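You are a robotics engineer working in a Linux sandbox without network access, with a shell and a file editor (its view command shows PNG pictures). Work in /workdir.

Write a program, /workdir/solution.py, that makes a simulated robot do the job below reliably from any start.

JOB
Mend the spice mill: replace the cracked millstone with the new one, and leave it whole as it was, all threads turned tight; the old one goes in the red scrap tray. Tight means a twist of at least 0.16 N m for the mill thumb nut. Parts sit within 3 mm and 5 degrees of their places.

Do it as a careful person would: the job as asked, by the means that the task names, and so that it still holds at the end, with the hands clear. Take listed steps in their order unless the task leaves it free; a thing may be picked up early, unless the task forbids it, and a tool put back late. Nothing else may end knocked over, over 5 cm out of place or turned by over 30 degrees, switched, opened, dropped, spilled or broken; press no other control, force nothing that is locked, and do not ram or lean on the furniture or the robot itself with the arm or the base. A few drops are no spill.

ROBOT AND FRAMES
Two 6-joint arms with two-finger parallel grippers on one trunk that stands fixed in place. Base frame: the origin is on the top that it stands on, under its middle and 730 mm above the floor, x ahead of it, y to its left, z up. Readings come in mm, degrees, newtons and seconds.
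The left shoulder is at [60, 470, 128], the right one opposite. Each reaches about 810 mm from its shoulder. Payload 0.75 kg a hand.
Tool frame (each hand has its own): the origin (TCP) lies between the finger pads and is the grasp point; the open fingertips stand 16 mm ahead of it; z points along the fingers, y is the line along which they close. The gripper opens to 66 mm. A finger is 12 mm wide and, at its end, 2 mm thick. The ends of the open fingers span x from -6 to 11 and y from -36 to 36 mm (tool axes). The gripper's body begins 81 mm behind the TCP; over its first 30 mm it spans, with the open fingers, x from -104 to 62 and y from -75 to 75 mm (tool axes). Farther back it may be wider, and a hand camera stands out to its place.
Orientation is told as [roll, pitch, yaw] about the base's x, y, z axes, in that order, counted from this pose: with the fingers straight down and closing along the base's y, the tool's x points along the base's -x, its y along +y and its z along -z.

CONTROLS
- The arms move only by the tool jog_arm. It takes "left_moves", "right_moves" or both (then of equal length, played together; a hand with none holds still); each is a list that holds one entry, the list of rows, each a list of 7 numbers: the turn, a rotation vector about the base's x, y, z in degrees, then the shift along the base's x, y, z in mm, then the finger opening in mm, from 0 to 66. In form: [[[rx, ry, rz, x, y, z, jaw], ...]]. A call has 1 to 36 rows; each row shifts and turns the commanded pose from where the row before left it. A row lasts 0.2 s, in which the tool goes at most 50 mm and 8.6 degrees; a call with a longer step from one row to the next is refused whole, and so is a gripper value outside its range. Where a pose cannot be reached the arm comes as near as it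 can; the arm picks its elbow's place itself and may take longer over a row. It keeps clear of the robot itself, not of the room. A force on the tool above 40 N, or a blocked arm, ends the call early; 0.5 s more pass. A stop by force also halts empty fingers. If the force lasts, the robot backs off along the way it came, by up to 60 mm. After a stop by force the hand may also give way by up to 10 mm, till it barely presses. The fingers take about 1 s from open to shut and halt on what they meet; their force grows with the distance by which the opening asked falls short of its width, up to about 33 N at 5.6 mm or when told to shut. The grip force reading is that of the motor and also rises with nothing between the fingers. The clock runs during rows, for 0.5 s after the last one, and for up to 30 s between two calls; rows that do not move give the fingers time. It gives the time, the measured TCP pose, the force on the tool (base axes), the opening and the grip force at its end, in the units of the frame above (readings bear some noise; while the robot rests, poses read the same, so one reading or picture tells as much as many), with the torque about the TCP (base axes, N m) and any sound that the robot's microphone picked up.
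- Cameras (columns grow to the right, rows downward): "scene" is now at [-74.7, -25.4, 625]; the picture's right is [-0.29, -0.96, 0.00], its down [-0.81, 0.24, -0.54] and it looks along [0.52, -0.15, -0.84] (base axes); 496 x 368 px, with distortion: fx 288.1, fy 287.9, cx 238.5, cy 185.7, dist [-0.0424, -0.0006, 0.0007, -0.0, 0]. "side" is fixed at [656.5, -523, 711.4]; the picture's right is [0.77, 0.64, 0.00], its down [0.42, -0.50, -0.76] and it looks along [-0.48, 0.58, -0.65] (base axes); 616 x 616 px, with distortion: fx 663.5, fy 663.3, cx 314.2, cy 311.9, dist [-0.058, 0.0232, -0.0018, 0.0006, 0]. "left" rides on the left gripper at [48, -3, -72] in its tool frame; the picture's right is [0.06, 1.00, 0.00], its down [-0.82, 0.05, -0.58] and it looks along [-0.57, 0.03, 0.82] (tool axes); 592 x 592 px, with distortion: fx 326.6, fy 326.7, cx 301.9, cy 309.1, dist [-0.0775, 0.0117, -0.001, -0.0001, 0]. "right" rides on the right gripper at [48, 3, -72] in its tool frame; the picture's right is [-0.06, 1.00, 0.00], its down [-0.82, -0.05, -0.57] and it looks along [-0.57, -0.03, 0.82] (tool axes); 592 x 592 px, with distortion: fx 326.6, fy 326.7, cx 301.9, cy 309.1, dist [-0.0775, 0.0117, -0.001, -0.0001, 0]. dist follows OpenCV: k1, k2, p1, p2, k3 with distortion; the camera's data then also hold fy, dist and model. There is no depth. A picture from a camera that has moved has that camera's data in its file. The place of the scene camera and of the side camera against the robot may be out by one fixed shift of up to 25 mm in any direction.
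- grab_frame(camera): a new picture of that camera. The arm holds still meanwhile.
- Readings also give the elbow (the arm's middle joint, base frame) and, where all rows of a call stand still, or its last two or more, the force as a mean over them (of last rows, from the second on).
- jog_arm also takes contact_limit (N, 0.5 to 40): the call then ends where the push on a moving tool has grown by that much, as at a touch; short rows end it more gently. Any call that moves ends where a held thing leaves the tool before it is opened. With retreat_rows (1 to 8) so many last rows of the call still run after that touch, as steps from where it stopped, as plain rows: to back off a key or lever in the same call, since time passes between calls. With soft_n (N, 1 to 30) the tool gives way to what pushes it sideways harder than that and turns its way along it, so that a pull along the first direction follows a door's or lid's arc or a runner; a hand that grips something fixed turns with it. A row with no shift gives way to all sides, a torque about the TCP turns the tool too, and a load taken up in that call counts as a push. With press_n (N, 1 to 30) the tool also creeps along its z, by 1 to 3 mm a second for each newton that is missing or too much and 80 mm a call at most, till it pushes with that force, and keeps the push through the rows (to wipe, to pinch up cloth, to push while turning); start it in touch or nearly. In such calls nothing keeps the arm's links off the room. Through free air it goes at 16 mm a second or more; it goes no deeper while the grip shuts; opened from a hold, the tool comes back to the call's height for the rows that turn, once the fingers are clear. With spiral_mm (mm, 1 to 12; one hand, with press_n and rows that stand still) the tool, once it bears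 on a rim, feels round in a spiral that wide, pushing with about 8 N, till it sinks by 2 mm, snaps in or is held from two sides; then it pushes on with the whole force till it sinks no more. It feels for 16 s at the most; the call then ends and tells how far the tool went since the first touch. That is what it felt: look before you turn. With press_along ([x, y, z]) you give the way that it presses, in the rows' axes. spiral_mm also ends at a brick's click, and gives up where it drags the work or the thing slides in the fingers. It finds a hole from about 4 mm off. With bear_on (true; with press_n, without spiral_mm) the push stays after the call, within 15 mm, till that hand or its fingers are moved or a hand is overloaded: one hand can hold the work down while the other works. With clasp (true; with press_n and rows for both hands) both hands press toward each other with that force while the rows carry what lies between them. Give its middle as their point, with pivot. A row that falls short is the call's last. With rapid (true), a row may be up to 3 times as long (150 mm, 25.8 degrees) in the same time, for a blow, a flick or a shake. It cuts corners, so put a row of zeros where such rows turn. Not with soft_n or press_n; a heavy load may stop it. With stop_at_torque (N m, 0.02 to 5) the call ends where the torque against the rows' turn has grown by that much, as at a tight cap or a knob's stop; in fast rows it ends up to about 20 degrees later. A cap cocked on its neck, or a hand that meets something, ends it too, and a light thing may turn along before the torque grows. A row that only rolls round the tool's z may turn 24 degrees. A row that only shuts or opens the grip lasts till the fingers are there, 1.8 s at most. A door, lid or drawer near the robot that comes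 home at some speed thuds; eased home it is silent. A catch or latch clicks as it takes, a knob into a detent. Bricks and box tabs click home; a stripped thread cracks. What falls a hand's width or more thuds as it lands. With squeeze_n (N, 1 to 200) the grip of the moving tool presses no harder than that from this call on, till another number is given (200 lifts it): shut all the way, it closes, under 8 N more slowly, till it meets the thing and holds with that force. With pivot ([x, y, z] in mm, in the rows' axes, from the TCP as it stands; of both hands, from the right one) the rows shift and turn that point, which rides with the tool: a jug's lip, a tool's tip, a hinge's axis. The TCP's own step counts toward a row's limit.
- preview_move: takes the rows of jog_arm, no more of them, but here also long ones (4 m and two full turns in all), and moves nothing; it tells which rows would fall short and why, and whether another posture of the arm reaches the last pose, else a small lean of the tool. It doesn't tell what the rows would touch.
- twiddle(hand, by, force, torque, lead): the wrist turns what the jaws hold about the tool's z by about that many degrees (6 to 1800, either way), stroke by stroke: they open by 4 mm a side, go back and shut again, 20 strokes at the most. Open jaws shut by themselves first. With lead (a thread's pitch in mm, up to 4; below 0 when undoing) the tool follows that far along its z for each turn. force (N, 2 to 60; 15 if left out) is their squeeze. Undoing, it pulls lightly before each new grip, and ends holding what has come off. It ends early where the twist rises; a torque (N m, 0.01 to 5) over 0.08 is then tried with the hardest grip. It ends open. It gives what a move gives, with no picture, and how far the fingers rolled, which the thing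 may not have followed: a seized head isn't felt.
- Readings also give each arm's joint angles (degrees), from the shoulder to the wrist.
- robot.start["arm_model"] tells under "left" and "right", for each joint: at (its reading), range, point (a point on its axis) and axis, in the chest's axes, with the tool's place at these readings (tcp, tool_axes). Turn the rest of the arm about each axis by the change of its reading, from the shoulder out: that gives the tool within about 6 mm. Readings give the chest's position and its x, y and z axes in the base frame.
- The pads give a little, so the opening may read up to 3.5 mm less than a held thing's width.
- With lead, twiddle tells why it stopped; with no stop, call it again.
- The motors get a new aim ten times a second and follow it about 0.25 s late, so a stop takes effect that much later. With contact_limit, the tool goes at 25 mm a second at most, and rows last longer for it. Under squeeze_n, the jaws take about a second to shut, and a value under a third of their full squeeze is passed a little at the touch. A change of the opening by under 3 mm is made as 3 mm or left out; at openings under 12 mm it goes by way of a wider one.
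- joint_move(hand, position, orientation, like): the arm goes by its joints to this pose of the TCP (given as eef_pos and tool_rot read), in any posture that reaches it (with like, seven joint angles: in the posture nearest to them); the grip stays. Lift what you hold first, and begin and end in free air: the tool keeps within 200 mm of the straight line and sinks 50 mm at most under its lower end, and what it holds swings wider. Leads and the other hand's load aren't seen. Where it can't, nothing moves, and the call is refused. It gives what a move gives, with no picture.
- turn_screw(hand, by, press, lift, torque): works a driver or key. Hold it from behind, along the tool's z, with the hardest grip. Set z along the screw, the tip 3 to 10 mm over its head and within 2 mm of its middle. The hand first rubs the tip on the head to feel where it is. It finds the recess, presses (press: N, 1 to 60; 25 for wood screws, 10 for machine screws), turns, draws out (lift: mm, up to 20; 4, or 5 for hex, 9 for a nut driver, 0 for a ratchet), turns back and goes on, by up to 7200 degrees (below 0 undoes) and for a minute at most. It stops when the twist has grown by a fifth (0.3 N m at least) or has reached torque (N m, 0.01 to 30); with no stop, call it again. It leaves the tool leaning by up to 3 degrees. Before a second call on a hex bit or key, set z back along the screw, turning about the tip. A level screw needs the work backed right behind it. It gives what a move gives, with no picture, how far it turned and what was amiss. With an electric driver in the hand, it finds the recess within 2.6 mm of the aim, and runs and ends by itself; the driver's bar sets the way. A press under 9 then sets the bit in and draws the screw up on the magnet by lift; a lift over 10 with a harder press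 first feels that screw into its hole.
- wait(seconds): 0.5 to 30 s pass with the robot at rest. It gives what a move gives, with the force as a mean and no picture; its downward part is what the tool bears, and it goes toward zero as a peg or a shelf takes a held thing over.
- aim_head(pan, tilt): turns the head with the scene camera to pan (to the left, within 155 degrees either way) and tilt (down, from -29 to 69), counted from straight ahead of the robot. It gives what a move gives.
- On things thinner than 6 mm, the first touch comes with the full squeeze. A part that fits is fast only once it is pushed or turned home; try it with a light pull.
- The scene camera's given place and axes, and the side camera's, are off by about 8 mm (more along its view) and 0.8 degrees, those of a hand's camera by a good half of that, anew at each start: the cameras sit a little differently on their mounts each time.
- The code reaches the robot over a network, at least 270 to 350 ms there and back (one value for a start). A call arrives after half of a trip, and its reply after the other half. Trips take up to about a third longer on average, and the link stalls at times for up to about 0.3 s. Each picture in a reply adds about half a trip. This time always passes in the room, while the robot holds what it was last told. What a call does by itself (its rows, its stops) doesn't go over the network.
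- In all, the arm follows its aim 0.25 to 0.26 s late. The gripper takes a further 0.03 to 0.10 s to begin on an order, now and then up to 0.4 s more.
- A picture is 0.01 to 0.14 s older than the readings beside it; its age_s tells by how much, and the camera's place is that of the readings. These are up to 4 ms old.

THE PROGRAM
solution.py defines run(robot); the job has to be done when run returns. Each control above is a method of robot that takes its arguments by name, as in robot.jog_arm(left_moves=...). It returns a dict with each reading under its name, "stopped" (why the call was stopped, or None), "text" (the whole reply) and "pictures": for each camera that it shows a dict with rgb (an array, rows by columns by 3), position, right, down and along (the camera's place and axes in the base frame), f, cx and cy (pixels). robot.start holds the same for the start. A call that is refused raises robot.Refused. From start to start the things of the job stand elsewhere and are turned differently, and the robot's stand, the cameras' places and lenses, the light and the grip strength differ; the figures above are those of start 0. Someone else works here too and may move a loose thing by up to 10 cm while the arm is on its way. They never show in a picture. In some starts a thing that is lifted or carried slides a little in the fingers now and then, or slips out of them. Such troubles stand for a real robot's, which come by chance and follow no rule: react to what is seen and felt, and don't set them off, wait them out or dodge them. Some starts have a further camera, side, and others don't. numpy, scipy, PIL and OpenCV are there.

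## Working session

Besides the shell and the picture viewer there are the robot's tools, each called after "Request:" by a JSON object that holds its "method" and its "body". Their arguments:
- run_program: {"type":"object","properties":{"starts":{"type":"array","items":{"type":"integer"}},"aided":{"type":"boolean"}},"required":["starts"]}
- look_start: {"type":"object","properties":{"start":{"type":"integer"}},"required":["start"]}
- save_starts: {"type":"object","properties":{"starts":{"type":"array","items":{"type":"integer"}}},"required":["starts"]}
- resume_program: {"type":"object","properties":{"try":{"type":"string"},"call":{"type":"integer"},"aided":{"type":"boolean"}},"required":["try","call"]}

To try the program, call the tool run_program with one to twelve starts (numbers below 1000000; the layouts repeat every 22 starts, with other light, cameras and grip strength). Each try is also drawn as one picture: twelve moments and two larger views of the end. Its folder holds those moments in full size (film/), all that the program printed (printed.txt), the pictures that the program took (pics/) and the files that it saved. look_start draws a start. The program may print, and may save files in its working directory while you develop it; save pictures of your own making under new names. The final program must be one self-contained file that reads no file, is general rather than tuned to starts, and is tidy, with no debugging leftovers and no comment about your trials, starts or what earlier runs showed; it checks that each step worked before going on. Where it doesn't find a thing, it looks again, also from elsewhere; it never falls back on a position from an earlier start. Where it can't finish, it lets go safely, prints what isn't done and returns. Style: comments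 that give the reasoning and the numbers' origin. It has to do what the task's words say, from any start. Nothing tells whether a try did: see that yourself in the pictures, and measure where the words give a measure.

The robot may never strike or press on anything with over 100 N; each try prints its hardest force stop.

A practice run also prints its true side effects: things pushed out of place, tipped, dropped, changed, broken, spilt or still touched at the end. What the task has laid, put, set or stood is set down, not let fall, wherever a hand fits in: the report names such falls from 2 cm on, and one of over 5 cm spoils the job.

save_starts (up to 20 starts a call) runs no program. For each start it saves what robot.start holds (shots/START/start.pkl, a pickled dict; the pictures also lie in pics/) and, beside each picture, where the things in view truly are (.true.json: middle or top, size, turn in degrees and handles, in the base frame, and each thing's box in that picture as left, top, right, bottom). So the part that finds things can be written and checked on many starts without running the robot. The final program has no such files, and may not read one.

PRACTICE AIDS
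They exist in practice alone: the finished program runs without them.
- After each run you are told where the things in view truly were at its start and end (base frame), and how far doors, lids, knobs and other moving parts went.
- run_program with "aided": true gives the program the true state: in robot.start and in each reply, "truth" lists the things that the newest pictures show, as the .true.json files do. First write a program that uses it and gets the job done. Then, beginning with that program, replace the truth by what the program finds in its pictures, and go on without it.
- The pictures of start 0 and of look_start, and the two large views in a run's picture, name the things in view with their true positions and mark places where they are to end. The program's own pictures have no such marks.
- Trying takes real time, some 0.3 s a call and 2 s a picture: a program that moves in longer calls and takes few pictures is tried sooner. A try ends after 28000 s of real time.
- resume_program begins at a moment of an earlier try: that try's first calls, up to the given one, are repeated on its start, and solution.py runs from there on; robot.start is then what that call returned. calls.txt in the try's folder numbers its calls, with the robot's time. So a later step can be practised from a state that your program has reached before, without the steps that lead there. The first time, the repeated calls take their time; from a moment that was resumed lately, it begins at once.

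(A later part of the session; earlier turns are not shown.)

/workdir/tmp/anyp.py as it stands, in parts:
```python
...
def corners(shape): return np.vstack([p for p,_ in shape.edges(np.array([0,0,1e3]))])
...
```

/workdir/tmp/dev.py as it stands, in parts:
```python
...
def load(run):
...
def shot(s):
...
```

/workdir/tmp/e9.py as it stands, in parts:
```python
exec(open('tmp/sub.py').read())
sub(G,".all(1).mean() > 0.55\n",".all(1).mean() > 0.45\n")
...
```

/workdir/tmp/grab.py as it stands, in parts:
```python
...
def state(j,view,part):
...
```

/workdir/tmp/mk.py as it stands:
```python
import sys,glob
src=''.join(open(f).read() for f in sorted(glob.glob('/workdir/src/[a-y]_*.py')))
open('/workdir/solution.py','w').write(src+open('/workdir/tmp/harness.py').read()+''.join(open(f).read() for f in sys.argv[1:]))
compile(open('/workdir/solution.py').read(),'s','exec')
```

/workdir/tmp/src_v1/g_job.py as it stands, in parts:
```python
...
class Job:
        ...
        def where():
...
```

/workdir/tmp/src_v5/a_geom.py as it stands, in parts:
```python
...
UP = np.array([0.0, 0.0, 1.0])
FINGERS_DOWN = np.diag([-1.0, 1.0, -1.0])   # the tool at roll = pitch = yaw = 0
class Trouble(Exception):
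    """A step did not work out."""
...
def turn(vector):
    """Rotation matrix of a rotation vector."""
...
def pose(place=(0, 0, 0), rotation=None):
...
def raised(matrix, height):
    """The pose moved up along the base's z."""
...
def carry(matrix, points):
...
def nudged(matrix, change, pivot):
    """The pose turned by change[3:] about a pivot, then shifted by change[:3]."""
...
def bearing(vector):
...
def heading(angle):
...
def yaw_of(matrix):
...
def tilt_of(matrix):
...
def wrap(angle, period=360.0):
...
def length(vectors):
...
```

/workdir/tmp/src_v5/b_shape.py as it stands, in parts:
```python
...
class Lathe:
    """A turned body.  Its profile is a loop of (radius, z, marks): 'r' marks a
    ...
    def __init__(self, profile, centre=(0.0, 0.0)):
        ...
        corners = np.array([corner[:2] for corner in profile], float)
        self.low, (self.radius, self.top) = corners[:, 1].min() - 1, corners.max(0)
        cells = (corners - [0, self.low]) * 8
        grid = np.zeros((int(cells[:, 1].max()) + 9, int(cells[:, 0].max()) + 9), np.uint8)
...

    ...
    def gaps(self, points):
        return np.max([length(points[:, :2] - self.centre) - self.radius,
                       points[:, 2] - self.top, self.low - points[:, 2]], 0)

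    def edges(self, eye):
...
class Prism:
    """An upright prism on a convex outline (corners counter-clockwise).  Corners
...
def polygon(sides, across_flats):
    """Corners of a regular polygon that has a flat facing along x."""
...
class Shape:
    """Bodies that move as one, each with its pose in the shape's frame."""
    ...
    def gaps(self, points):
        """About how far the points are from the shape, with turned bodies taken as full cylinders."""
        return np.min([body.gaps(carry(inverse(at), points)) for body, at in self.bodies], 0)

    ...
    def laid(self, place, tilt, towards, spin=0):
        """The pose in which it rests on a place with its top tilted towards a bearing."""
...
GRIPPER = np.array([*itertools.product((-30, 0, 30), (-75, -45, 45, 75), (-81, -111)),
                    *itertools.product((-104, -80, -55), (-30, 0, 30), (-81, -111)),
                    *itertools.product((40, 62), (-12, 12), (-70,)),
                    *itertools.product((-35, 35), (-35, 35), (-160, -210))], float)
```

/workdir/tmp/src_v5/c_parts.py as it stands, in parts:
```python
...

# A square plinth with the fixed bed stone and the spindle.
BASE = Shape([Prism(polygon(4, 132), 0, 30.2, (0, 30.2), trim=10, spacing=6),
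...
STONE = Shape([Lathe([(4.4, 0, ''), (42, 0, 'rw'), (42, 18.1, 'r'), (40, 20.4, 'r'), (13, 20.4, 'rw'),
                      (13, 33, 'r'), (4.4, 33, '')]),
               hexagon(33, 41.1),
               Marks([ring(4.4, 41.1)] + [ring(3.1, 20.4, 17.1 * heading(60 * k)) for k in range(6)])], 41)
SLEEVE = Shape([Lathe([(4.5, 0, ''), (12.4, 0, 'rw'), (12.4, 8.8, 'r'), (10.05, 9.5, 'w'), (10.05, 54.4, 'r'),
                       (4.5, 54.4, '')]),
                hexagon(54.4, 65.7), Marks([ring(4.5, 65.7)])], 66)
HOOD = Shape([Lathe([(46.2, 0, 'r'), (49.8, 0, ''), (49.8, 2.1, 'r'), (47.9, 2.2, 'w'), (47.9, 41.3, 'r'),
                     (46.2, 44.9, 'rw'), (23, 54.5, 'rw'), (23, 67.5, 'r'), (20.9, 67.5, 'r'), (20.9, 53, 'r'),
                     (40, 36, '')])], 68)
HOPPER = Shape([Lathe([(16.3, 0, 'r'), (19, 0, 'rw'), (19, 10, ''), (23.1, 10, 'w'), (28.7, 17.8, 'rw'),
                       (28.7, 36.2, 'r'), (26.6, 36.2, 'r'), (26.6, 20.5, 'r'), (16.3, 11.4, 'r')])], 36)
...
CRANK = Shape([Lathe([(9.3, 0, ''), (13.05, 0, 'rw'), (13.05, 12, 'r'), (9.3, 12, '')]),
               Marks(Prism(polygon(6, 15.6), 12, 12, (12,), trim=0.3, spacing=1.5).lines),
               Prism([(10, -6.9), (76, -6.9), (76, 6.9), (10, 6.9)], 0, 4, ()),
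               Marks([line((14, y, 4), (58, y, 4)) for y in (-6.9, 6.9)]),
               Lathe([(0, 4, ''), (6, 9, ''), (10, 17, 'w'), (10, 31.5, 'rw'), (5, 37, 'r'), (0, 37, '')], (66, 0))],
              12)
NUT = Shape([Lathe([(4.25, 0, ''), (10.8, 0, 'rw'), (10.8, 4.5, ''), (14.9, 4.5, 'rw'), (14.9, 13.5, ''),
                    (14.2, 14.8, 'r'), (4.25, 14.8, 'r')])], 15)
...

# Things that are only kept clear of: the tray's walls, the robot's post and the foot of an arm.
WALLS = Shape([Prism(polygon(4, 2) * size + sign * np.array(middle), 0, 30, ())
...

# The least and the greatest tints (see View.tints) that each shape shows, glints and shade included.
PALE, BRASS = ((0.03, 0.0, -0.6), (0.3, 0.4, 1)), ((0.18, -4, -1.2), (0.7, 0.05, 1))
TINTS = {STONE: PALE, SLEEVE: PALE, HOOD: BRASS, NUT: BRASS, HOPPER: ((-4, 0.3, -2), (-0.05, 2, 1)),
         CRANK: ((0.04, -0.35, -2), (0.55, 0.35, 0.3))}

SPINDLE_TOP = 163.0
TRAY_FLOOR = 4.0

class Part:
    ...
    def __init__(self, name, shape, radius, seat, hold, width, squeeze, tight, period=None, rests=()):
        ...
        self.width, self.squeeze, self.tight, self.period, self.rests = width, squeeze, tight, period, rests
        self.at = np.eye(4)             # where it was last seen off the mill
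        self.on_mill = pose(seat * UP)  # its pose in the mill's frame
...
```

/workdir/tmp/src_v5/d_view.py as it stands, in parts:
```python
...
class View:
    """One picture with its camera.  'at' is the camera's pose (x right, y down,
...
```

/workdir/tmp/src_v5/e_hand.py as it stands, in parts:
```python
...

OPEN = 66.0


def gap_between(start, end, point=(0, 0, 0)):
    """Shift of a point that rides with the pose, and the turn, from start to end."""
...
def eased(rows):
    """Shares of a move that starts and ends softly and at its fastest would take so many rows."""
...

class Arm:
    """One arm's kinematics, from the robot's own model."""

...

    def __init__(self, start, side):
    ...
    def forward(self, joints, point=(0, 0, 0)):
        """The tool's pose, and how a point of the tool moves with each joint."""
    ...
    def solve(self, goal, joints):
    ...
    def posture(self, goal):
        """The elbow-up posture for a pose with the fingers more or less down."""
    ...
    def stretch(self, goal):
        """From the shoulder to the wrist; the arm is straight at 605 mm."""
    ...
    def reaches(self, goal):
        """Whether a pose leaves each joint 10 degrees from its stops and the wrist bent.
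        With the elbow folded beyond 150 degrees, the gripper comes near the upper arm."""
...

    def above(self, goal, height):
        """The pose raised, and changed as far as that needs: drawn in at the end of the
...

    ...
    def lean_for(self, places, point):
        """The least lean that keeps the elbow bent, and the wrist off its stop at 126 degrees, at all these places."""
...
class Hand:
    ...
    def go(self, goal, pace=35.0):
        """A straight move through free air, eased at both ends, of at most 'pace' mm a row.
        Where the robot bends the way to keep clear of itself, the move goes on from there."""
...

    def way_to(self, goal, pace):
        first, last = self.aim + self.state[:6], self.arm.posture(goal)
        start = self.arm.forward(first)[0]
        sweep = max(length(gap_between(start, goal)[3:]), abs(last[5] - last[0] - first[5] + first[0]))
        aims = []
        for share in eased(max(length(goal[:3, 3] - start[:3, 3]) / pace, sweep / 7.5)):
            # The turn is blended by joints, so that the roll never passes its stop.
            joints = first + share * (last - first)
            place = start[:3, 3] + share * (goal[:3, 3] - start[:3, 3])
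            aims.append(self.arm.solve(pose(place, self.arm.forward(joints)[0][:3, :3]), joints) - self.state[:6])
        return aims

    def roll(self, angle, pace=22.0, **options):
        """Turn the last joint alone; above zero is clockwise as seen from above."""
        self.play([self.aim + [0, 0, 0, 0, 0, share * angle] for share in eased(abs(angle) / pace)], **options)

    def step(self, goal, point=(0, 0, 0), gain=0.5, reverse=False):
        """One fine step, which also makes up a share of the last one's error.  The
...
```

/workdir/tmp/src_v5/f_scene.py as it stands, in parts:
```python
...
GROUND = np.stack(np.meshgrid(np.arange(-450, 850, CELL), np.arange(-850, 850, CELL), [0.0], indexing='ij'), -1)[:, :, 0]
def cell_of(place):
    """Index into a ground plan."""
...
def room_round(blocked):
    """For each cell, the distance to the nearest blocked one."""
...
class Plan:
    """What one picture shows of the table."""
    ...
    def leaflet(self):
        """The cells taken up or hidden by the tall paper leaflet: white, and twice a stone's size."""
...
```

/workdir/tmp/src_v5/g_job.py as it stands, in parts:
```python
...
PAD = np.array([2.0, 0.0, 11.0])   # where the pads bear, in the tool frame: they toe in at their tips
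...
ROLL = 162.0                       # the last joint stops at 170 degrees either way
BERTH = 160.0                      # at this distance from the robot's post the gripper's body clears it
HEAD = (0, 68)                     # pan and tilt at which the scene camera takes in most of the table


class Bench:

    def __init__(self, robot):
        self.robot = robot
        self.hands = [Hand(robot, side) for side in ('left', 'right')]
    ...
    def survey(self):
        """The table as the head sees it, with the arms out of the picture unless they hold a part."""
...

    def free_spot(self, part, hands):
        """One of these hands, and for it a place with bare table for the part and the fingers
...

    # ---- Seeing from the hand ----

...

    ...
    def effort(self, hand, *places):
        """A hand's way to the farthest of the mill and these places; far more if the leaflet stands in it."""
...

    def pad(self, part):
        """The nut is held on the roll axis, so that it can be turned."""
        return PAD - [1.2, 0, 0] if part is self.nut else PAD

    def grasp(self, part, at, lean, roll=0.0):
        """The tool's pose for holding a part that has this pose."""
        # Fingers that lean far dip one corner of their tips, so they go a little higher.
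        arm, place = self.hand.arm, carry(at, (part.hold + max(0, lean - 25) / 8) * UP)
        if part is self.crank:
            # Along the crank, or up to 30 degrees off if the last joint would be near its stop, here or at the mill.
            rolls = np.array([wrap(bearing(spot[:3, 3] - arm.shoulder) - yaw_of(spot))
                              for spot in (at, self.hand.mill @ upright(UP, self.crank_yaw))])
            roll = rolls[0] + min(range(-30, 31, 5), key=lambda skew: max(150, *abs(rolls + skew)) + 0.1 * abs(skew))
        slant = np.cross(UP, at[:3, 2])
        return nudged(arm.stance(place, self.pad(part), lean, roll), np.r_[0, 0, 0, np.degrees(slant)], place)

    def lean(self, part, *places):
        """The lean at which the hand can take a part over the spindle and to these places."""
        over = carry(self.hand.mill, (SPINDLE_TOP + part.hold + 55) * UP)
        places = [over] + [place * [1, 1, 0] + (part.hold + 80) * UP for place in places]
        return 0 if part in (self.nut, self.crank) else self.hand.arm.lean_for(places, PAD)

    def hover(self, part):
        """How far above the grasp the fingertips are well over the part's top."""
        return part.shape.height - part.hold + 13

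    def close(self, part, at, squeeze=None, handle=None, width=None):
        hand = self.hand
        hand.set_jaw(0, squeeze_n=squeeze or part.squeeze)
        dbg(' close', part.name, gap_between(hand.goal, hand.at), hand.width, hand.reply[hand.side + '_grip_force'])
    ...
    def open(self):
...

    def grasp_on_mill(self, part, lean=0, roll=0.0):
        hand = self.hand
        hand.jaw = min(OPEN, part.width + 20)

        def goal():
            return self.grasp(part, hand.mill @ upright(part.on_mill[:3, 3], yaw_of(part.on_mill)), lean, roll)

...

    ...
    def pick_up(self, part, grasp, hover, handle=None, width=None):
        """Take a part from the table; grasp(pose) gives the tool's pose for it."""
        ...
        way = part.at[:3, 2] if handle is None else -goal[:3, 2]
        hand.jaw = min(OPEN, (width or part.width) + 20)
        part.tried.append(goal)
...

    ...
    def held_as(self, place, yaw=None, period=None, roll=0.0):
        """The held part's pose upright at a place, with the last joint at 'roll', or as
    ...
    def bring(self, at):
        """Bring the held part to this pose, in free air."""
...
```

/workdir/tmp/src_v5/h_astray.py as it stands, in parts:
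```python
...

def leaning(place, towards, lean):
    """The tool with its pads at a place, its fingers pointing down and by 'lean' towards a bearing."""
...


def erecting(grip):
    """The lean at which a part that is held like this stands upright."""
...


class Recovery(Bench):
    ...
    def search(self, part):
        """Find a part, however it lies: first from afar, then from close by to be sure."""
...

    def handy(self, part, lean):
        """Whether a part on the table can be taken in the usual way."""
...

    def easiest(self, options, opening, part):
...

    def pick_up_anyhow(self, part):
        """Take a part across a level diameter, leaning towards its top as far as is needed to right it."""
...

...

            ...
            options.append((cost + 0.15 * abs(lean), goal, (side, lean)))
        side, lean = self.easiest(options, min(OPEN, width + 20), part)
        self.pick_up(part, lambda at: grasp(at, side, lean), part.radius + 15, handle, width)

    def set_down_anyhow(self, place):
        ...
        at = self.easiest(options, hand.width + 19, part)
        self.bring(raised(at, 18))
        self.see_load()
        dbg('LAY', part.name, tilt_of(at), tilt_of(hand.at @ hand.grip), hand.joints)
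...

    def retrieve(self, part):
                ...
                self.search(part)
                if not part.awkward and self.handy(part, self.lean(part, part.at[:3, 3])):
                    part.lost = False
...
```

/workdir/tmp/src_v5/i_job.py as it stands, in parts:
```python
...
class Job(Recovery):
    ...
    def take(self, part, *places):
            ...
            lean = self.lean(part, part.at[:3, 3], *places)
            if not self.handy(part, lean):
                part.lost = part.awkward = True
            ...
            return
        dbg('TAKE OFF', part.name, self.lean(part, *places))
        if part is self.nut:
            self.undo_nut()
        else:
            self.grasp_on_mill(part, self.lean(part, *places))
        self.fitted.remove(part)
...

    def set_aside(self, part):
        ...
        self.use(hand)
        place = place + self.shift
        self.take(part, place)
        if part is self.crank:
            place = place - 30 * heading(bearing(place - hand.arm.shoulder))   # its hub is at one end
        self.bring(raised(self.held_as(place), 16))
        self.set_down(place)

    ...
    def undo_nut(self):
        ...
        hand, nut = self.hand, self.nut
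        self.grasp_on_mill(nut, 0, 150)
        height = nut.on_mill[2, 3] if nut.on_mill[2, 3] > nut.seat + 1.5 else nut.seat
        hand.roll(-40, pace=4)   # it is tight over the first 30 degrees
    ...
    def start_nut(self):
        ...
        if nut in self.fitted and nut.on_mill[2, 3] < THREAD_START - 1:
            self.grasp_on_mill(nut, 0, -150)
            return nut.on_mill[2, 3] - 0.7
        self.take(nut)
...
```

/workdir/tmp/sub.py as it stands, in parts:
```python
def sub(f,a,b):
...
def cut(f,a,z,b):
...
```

```bash
cd /workdir && python3 - <<'E'
exec(open('tmp/sub.py').read())
# --- shapes
sub(B,"""        self.low, (self.radius, self.top) = corners[:, 1].min() - 1, corners.max(0)
""","""        self.corners, self.low = corners, corners[:, 1].min() - 1
""")
sub(B,"""        return np.max([length(points[:, :2] - self.centre) - self.radius,
                       points[:, 2] - self.top, self.low - points[:, 2]], 0)
""","""        beyond = np.column_stack([length(points[:, :2] - self.centre), points[:, 2]])[:, None] - self.corners
        return np.maximum(beyond.max(2).min(1), self.low - points[:, 2])
""")
sub(B,"with turned bodies taken as full cylinders.","with turned bodies taken as stacks of cylinders.")
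sub(B,"itertools.product((-104, -80, -55), (-30, 0, 30), (-81, -111))","itertools.product((-108, -80, -55), (-25, 0, 25), (-81, -111))")
sub(B,"itertools.product((40, 62), (-12, 12), (-70,))","itertools.product((40, 64), (-12, 12), (-70,))")
cut(C,"# Things that are only kept clear of","# The least and the greatest",'''# Things that are only kept clear of: the tray's walls, the robot's post, which leans back,
# and the foot of an arm.  The last two are as large as preview_move takes them to be.
WALLS = Shape([Prism(polygon(4, 2) * size + sign * np.array(middle), 0, 30, ())
               for size, middle in (((79, 3), (0, 66)), ((3, 69), (76, 0))) for sign in (1, -1)], 30)
POST_AXIS = turn([0, -13.5, 0])
POST = Shape([cylinder(52, 90), (cylinder(22, 640), pose(rotation=POST_AXIS))], 640)
FOOT = Shape([cylinder(108, 78), cylinder(45, 200)], 200)

''')
sub(C,'''# A square plinth''','''def cylinder(radius, top):
    return Lathe([(0, 0, ''), (radius, 0, ''), (radius, top, ''), (0, top, '')])


# A square plinth''')
cut(C,"# The least and the greatest","SPINDLE_TOP =",'''# The least and the greatest tints (see View.tints) that each shape shows, glints and shade
# included.  The polished sleeve also mirrors the table.
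BRASS = (0.18, -4, -1.2), (0.7, 0.05, 1)
TINTS = {STONE: ((0.03, 0.0, -0.6), (0.3, 0.4, 1)), SLEEVE: ((-0.15, -0.3, -1.3), (0.3, 0.4, 1.2)),
         HOOD: BRASS, NUT: BRASS, HOPPER: ((-4, 0.3, -2), (-0.05, 2, 1)), CRANK: ((0.04, -0.35, -2), (0.55, 0.35, 0.3))}

''')
# --- arm
sub(E,"OPEN = 66.0\n","OPEN = 66.0\nBERTH = 155.0   # from the axis of the robot's post: the gripper's body stands out by 108 mm\n")
sub(E,'''class Arm:
''','''def post_at(height):
    """Where the post's axis is at this height."""
    return POST_AXIS[:, 2] * height / POST_AXIS[2, 2]


class Arm:
''')
cut(E,'''        """Whether a pose leaves each joint 10''',"    def above(",'''        """Whether a pose leaves each joint 10 degrees from its stops and the wrist bent."""
        joints = self.posture(goal)
        return (self.stretch(goal) < 588 and abs(gap_between(self.forward(joints)[0], goal)).max() < 0.5
                and joints[4] > 15 and (abs(joints - self.range.mean(1)) < np.ptp(self.range, axis=1) / 2 - 10).all())

''')
cut(E,"    def way_to(self, goal, pace):","    def roll(",'''    def way_to(self, goal, pace):
        """Postures along a straight line, which bends where it would pass close to the post or the shoulder."""
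        first, last = self.aim + self.state[:6], self.arm.posture(goal)
        start = self.arm.forward(first)[0]
        sweep = max(length(gap_between(start, goal)[3:]), abs(last[5] - last[0] - first[5] + first[0]))
        ends, aims = np.array([start[:3, 3], goal[:3, 3]]), []
        for share in eased(max(length(ends[1] - ends[0]) / pace, sweep / 7.5)):
            place = ends[0] + share * (ends[1] - ends[0])
            for middle, berth in ((post_at(place[2] + 100), BERTH), (self.arm.shoulder, 230)):
                away = (place - middle) * [1, 1, 0]
                place = place + away * max(0, min(berth, *length((ends - middle)[:, :2])) / length(away) - 1)
            # The turn is blended by joints, so that the roll never passes its stop.
            joints = first + share * (last - first)
            aims.append(self.arm.solve(pose(place, self.arm.forward(joints)[0][:3, :3]), joints) - self.state[:6])
        return aims

''')
sub(E,'''"""A straight move through free air''','''"""A move through free air''')
sub(G,"BERTH = 160.0                      # at this distance from the robot's post the gripper's body clears it\n","")
E
cat > tmp/first.py <<'E'
# the first look at the mill in training: how good is the fit, with and without settling
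from dev import *
def dbg(*a): pass
def tru(n): return ''
for run in sorted(glob.glob('/workdir/runs/025_*')+glob.glob('/workdir/runs/021_*')):
    run=run.split('/')[-1]; L=load(run); st=L[0][2]
    txt=open(f'/workdir/runs/{run}/out.txt').read().split('\n')
    import re
    m=re.search(r'scene \[([^\]]*)\]',[l for l in txt if ' scene ' in l][0]); print(run,[ (l.split()[0],l[l.index('] ',12)+2:][:9]) for l in txt[:14] if '  mill [' in l])
E
cd tmp && python3 first.py
```

```text
Traceback (most recent call last):
  File "/workdir/tmp/first.py", line 6, in <module>
    run=run.split('/')[-1]; L=load(run); st=L[0][2]
                              ~~~~^^^^^
  File "/workdir/tmp/dev.py", line 7, in load
    L=pickle.load(open(f'/workdir/runs/{run}/log.pkl','rb'))
                  ~~~~^^^^^^^^^^^^^^^^^^^^^^^^^^^^^^^^^^^^^
FileNotFoundError: [Errno 2] No such file or directory: '/workdir/runs/021_start0/log.pkl'
```

```bash
cd /workdir && python3 - <<'E'
exec(open('tmp/sub.py').read())
cut(H,"def leaning(place","def erecting","")
sub(G,'''

class Bench:
''','''

def leaning(place, towards, lean, point=PAD):
    """The tool with its pads at a place, its fingers pointing down and by 'lean' towards a bearing."""
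    rotation = turn(-lean * heading(towards + 90)) @ turn(towards * UP) @ FINGERS_DOWN
    return pose(place - rotation @ point, rotation)


class Bench:
''')
cut(G,"    def free_spot(","    # ---- Seeing from the hand",'''    def spot_costs(self, hand, spots, mill):
        """How ill each place suits an arm.  It should be near the mill and in easy reach, and the
        arm and its way there should keep the gripper's 130 mm from the leaflet and the mill."""
        shoulder = hand.arm.shoulder * [1, 1, 0]
        reach, arm, way = length(spots - shoulder), *(np.linspace(end, spots, 12) for end in (shoulder, mill))
        tall = np.minimum(self.leaflet[cell_of(arm)].min(0), self.leaflet[cell_of(way[4:])].min(0))
        lacks = [(3, 110 - self.inland[cell_of(spots)]), (10, reach - 480), (10, 130 - tall),
                 (20, 145 - length(arm - mill).min(0)), (3, 230 - length(way - shoulder).min(0))]
        cost = (length(spots - mill) + abs(reach - 350) + 2 * self.effort(hand) + 80 * (hand is not self.hand)
                + sum(weight * np.maximum(0, lack) for weight, lack in lacks))
        # The waist stops at 175 degrees, so places right behind the shoulder are out.
        return np.where((reach < 200) | (reach > 560) | (spots[:, 0] < shoulder[0] - 0.8 * reach), np.inf, cost)

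    def free_spot(self, part, hands):
        """One of these hands, and for it a place with bare table for the part and
        the fingers round it.  The place is as the scene camera has it."""
        room, need = room_round(~self.survey().bare), max(part.radius + 22, 58)
        mill, ground = self.hand.mill[:3, 3] - self.shift, GROUND + self.shift
        under_post = np.clip(ground, post_at(400) * [1, 0, 0], 0)
        spots = GROUND[(room > need - 15) & (length(ground - under_post) > BERTH) & (length(GROUND - mill) < 600)]
        best = np.inf, None, None
        for hand in hands if len(spots) else ():
            costs = self.spot_costs(hand, spots, mill) + 30 * np.maximum(0, need - room[cell_of(spots)])
            # The best few are tried with the gripper's own shape.
            for _ in range(20):
                cost, spot = costs.min(), spots[costs.argmin()]
                if cost >= best[0]:
                    break
                at = part.shape.laid(spot + self.shift, 0, bearing(spot - hand.arm.shoulder))
                goal = self.grasp(part, at, self.lean(part, spot, arm=hand.arm), arm=hand.arm)
                cost += 15 * self.crowding(goal, part.opening, part) + 300 * (not hand.arm.reaches(goal))
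                best = (cost, hand, spot) if cost < best[0] else best
                costs[length(spots - spot) < 20] = np.inf
        if not best[1]:
            raise Trouble('there is no free place on the table')
        dbg(' spot', best[1].side, best[2], room[cell_of(best[2])], best[0])
        return best[1:]

''')
cut(G,"    def pad(self, part):","    def hover(",'''    def pad(self, part):
        """The nut is held on the roll axis, so that it can be turned."""
        return PAD - [1.2, 0, 0] if part is self.nut else PAD

    def grasp(self, part, at, lean, side=0.0, arm=None):
        """The tool's pose for holding a part that has this pose.  It is turned by 'side'
        from the crank's arm, or for the other parts from the way out from the shoulder."""
        # Fingers that lean far dip one corner of their tips, so they go a little higher.
        place = carry(at, (part.hold + max(0, lean - 25) / 8) * UP)
        towards = yaw_of(at) if part is self.crank else bearing(place - (arm or self.hand.arm).shoulder)
        goal = leaning(place, towards + side, lean, self.pad(part))
        return nudged(goal, np.r_[0, 0, 0, np.degrees(np.cross(UP, at[:3, 2]))], place)

    def sides(self, part):
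        """The sides from which a part can be taken, the best first.  The fingers take
        the crank along its arm, or as far off as keeps the last joint off its stop at the mill."""
        if part is not self.crank:
            return sorted(range(-120, 121, 30), key=abs)
        mill = self.hand.mill
        roll = bearing(mill[:3, 3] - self.hand.arm.shoulder) - yaw_of(mill) - self.crank_yaw
        return [side for side in sorted(range(-30, 31, 5), key=abs) if abs(wrap(roll - side)) < 153]

    def lean(self, part, *places, arm=None):
        """The lean at which an arm can take a part over the spindle and to these places."""
        over = carry(self.hand.mill, (SPINDLE_TOP + part.hold + 55) * UP)
        places = [over] + [place * [1, 1, 0] + (part.hold + 80) * UP for place in places]
        return 0 if part in (self.nut, self.crank) else (arm or self.hand.arm).lean_for(places, PAD)

''')
sub(G,'''    def grasp_on_mill(self, part, lean=0, roll=0.0):
        hand = self.hand
        hand.jaw = min(OPEN, part.width + 20)
''','''    def grasp_on_mill(self, part, lean, side):
        hand = self.hand
        hand.jaw = part.opening
''')
sub(G,"yaw_of(part.on_mill)), lean, roll)","yaw_of(part.on_mill)), lean, side)")
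sub(G,"hand.jaw = min(OPEN, (width or part.width) + 20)","hand.jaw = width + 20 if width and part is self.crank else part.opening")
sub(C,"""        self.at = np.eye(4)             #""","""        self.opening = min(OPEN, width + 20)
        self.at = np.eye(4)             #""")
sub(E,"OPEN = 66.0\n","")
sub(C,"SPINDLE_TOP = 163.0\n","OPEN = 66.0   # the gripper's widest opening\nSPINDLE_TOP = 163.0\n")
sub(I,"self.grasp_on_mill(part, self.lean(part, *places))","self.grasp_on_mill(part, self.lean(part, *places), self.sides(part)[0])")
sub(I,"self.grasp_on_mill(nut, 0, 150)","self.grasp_on_mill(nut, 0, -150)")
sub(I,"""            self.grasp_on_mill(nut, 0, -150)
            return""","""            self.grasp_on_mill(nut, 0, 150)
            return""")
cut(I,"            if not self.handy(part, lean):","            return\n        dbg('TAKE OFF'",'''            side = self.handy(part, lean, 20)
            if side is None:
                part.lost = part.awkward = True
                raise Trouble(f'the {part.name} lies awkwardly')
            self.pick_up(part, lambda at: self.grasp(part, at, lean, side), self.hover(part))
''')
cut(I,"        place = place + self.shift\n","        self.bring(raised(self.held_as(place), 16))",'''        place = part.shape.laid(place + self.shift, 0, bearing(place - hand.arm.shoulder))[:3, 3]
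        self.take(part, place)
''')
cut(H,"    def handy(","    def pick_up_anyhow",'''    def easiest(self, options, opening, part, limit=25):
        """Of some (cost, tool's pose, label), the label of the best that the arm can take up, if any.
        A mm of room that is lacking counts like 2 degrees, and so does a pose that has failed before."""
        arm, best = self.hand.arm, (np.inf, None)
        for cost, goal, label in sorted(options, key=lambda option: option[0]):
            crowding = self.crowding(goal, opening, part) if cost < best[0] else np.inf
            cost += 2 * crowding + sum(max(0, 50 - length(gap_between(goal, tried)[3:])) for tried in part.tried)
            if cost < best[0] and crowding < limit and arm.reaches(goal) and arm.reaches(raised(goal, 70)):
                cost += 0.04 * abs(arm.posture(goal)[[3, 5]]).sum()
                best = (cost, label) if cost < best[0] else best
        dbg(' easiest', best[0], best[1] if np.size(best[1]) < 3 else '')
        return best[1]

    def handy(self, part, lean, limit):
        """The side from which a part on the table can be taken in the usual way, if there is one."""
        options = [(0.2 * abs(side), self.grasp(part, part.at, lean, side), side) for side in self.sides(part)]
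        dbg(' handy', part.name, tilt_of(part.at), len(part.tried), lean, self.crowding(options[0][1], part.opening, part))
        return self.easiest(options, part.opening, part, limit) if tilt_of(part.at) < 20 and len(part.tried) < 3 else None

''')
sub(H,'''        side, lean = self.easiest(options, min(OPEN, width + 20), part)
        self.pick_up(part, lambda at: grasp(at, side, lean), part.radius + 15, handle, width)
''','''        way = self.easiest(options, min(OPEN, width + 20), part)
        if way is None:
            raise Trouble(f'the hand cannot get at the {part.name}')
        self.pick_up(part, lambda at: grasp(at, *way), part.radius + 15, handle, width)
''')
sub(H,'''        self.bring(raised(at, 18))
''','''        if at is None:
            raise Trouble(f'there is no way to set the {part.name} down')
        self.bring(raised(at, 18))
''')
sub(H,"self.handy(part, self.lean(part, part.at[:3, 3])):","self.handy(part, self.lean(part, part.at[:3, 3]), 15) is not None:")
sub(G,"hand.jaw = width + 20 if width and part is self.crank else part.opening","hand.jaw = min(OPEN, (width or part.width) + 20)")
E
python3 tmp/mk.py && python3 tmp/names.py; python3 - <<'E'
import json,glob
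for s in (3,4,13,15):
    T={}
    for f in glob.glob(f'/workdir/shots/{s}/pics/*.true.json'):
        for t in json.load(open(f))['things']: T[t['name']]=t
    for n in ('leaflet','millstone board','red scrap tray'): print(s,{k:v for k,v in T.get(n,{}).items() if k!='box'})
E
ls runs/*/log.pkl | tr '\n' ' '
```

```text
undefined set()
attrs set()
unused set()
3 {}
3 {'name': 'millstone board', 'centre': [105.0, -170.0, 5.0], 'size': [130.0, 130.0, 10.0], 'yaw': 90.0, 'tilt': 0, 'foot_top_z': [0.0, 10.0]}
3 {'name': 'red scrap tray', 'centre': [131.0, 218.0, 15.0], 'size': [160.0, 140.0, 30.0], 'yaw': 119.0, 'tilt': 0, 'foot_top_z': [0.0, 30.0]}
4 {'name': 'leaflet', 'centre': [466.0, -46.0, 133.0], 'size': [420.0, 193.0, 265.0], 'yaw': -103.0, 'tilt': 0, 'foot_top_z': [0.0, 265.0]}
4 {'name': 'millstone board', 'centre': [148.0, 260.0, 5.0], 'size': [130.0, 130.0, 10.0], 'yaw': -95.0, 'tilt': 0, 'foot_top_z': [0.0, 10.0]}
4 {'name': 'red scrap tray', 'centre': [84.0, -222.0, 15.0], 'size': [160.0, 140.0, 30.0], 'yaw': -61.0, 'tilt': 0, 'foot_top_z': [0.0, 30.0]}
13 {'name': 'leaflet', 'centre': [157.0, 266.0, 133.0], 'size': [420.0, 193.0, 265.0], 'yaw': 34.0, 'tilt': 0, 'foot_top_z': [0.0, 265.0]}
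13 {'name': 'millstone board', 'centre': [140.0, -133.0, 5.0], 'size': [130.0, 130.0, 10.0], 'yaw': 69.0, 'tilt': 0, 'foot_top_z': [0.0, 10.0]}
13 {}
15 {}
15 {'name': 'millstone board', 'centre': [108.0, -218.0, 5.0], 'size': [130.0, 130.0, 10.0], 'yaw': 94.0, 'tilt': 0, 'foot_top_z': [0.0, 10.0]}
15 {'name': 'red scrap tray', 'centre': [106.0, 187.0, 15.0], 'size': [160.0, 140.0, 30.0], 'yaw': 107.0, 'tilt': 0, 'foot_top_z': [0.0, 30.0]}
runs/003_start10/log.pkl runs/004_start10/log.pkl runs/005_start1/log.pkl runs/005_start10/log.pkl runs/005_start4/log.pkl runs/005_start9/log.pkl runs/006_start1/log.pkl runs/006_start10/log.pkl runs/006_start4/log.pkl runs/007_start10/log.pkl runs/007_start4/log.pkl runs/008_start10/log.pkl runs/009_start10/log.pkl runs/010_start10/log.pkl runs/011_start10/log.pkl runs/011_start4/log.pkl runs/012_start10/log.pkl runs/013_start10/log.pkl runs/015_start10/log.pkl runs/017_start1/log.pkl runs/017_start10/log.pkl runs/017_start4/log.pkl runs/017_start9/log.pkl runs/018_start2/log.pkl runs/019_start0/log.pkl runs/019_start1/log.pkl runs/019_start2/log.pkl runs/019_start3/log.pkl runs/019_start5/log.pkl runs/019_start9/log.pkl runs/020_start10/log.pkl runs/020_start11/log.pkl runs/020_start12/log.pkl runs/020_start13/log.pkl runs/020_start14/log.pkl runs/020_start15/log.pkl runs/020_start16/log.pkl runs/020_start17/log.pkl runs/020_start18/log.pkl runs/020_start19/log.pkl runs/020_start4/log.pkl runs/020_start7/log.pkl runs/021_start15/log.pkl runs/022_start22/log.pkl runs/022_start23/log.pkl runs/022_start24/log.pkl runs/022_start25/log.pkl runs/022_start26/log.pkl runs/022_start27/log.pkl runs/022_start28/log.pkl runs/022_start29/log.pkl runs/022_start30/log.pkl runs/022_start31/log.pkl runs/022_start32/log.pkl runs/022_start33/log.pkl runs/023_start13/log.pkl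 runs/024_start0/log.pkl runs/024_start1/log.pkl runs/024_start2/log.pkl runs/024_start4/log.pkl runs/025_start10/log.pkl runs/025_start11/log.pkl runs/025_start13/log.pkl runs/025_start15/log.pkl runs/025_start16/log.pkl runs/025_start17/log.pkl runs/025_start18/log.pkl runs/025_start19/log.pkl runs/025_start3/log.pkl runs/025_start4/log.pkl runs/025_start5/log.pkl runs/025_start8/log.pkl runs/026_start0/log.pkl 
```

```bash
cd /workdir/tmp && cat > lay.py <<'E'
# gather the layouts seen so far: start dict, true places, table outline
from dev import *
out={}
for run in [f'022_start{s}' for s in range(22,34)]+[f'020_start{s}' for s in range(12,20)]:
    L=pickle.load(open(f'/workdir/runs/{run}/log.pkl','rb')); s=int(run.split('start')[1])%22; T={}
    for n,k,o in L:
        for t in o.get('truth',[]): T.setdefault(t['name'],t)
    for k,t in shot(s)[1].items(): T[k]=t
    p=next(o['pictures']['scene'] for n,k,o in L if n=='grab_frame'); p={**p,'rgb':cv2.imdecode(p['rgb'],cv2.IMREAD_UNCHANGED)}
    plan=Plan(View(p)); st=dict(L[0][2]); st.pop('truth',None); st['pictures']={c:st['pictures'][c] for c in ('left','right')}
    out[s]=dict(start=st,T=T,top=plan.top,scene={**p,'rgb':np.zeros_like(p['rgb'])},bare=plan.bare,leaf=plan.leaflet())
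    print(s,[(n[:8],T[n]['centre'][:2],T[n]['yaw']) if n in T else None for n in ('spice mill base','new millstone','millstone board','red scrap tray','leaflet')],T['mill crank']['yaw'])
pickle.dump(out,open('lay.pkl','wb'))
E
python3 lay.py
```

```text
0 [('spice mi', [176.0, -84.0], 109.0), ('new mill', [124.0, -318.0], -166.0), ('millston', [90.0, -279.0], 76.0), ('red scra', [186.0, 186.0], 89.0), ('leaflet', [-204.0, 78.0], 94.0)] 109.0
1 [('spice mi', [148.0, 65.0], -112.0), ('new mill', [178.0, 303.0], -110.0), ('millston', [109.0, 279.0], -114.0), ('red scra', [40.0, -182.0], -57.0), ('leaflet', [435.0, 3.0], -101.0)] -112.0
2 [('spice mi', [151.0, 31.0], 96.0), ('new mill', [29.0, -231.0], 168.0), ('millston', [129.0, -238.0], 57.0), ('red scra', [176.0, 236.0], 121.0), ('leaflet', [-203.0, -63.0], 91.0)] 97.0
3 [('spice mi', [170.0, -5.0], 70.0), ('new mill', [101.0, -271.0], 33.0), ('millston', [105.0, -170.0], 90.0), ('red scra', [131.0, 218.0], 119.0), ('leaflet', [-226.0, 101.0], 105.0)] 70.0
4 [('spice mi', [154.0, 3.0], -116.0), ('new mill', [195.0, 282.0], 170.0), ('millston', [148.0, 260.0], -95.0), ('red scra', [84.0, -222.0], -61.0), ('leaflet', [466.0, -46.0], -103.0)] -116.0
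5 [('spice mi', [176.0, -47.0], 97.0), ('new mill', [197.0, -257.0], 36.0), ('millston', [153.0, -234.0], 88.0), ('red scra', [152.0, 193.0], 62.0), ('leaflet', [-240.0, -20.0], 74.0)] 98.0
6 [('spice mi', [172.0, -20.0], -121.0), ('new mill', [229.0, 189.0], -12.0), ('millston', [151.0, 228.0], -105.0), ('red scra', [125.0, -231.0], -105.0), ('leaflet', [477.0, -9.0], -98.0)] -121.0
7 [('spice mi', [190.0, -61.0], 101.0), ('new mill', [15.0, -233.0], -27.0), ('millston', [109.0, -268.0], 85.0), ('red scra', [145.0, 159.0], 76.0), ('leaflet', [-158.0, 63.0], 89.0)] 101.0
8 [('spice mi', [131.0, -19.0], -92.0), ('new mill', [111.0, 209.0], 39.0), ('millston', [105.0, 262.0], -112.0), ('red scra', [161.0, -228.0], -109.0), ('leaflet', [485.0, 14.0], -107.0)] -91.0
9 [('spice mi', [153.0, -42.0], -83.0), ('new mill', [207.0, 309.0], 144.0), ('millston', [127.0, 260.0], -105.0), ('red scra', [53.0, -223.0], -93.0), ('leaflet', [490.0, -43.0], -107.0)] -83.0
10 [('spice mi', [171.0, -23.0], -91.0), ('new mill', [201.0, 196.0], -94.0), ('millston', [123.0, 220.0], -100.0), ('red scra', [92.0, -226.0], -106.0), ('leaflet', [472.0, -80.0], -73.0)] -91.0
11 [('spice mi', [176.0, -13.0], 102.0), ('new mill', [27.0, -199.0], -59.0), ('millston', [39.0, -246.0], 67.0), ('red scra', [124.0, 192.0], 51.0), ('leaflet', [-275.0, -124.0], 100.0)] 102.0
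12 [('spice mi', [237.0, -47.0], 96.0), ('new mill', [133.0, -265.0], 153.0), ('millston', [175.0, -246.0], 57.0), ('red scra', [190.0, 202.0], 119.0), None] 97.0
13 [('spice mi', [362.0, -104.0], 38.0), ('new mill', [87.0, -178.0], -50.0), ('millston', [140.0, -133.0], 69.0), None, ('leaflet', [157.0, 266.0], 34.0)] 38.0
14 [('spice mi', [133.0, 28.0], -90.0), ('new mill', [226.0, 211.0], 124.0), ('millston', [163.0, 228.0], -71.0), ('red scra', [106.0, -200.0], -111.0), ('leaflet', [459.0, 19.0], -73.0)] -89.0
15 [('spice mi', [185.0, -27.0], 64.0), ('new mill', [17.0, -136.0], 8.0), ('millston', [108.0, -218.0], 94.0), ('red scra', [106.0, 187.0], 107.0), None] 64.0
16 [('spice mi', [146.0, -33.0], 85.0), ('new mill', [83.0, -185.0], -83.0), ('millston', [105.0, -270.0], 90.0), ('red scra', [134.0, 161.0], 102.0), None] 85.0
17 [('spice mi', [165.0, -7.0], -126.0), ('new mill', [211.0, 316.0], 28.0), ('millston', [144.0, 245.0], -104.0), ('red scra', [86.0, -209.0], -91.0), ('leaflet', [472.0, -23.0], -77.0)] -126.0
18 [('spice mi', [170.0, -83.0], 75.0), ('new mill', [154.0, -245.0], 146.0), ('millston', [108.0, -283.0], 108.0), ('red scra', [173.0, 192.0], 53.0), None] 76.0
19 [('spice mi', [149.0, 67.0], 116.0), ('new mill', [132.0, -238.0], -154.0), None, ('red scra', [179.0, 277.0], 75.0), None] 116.0
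```

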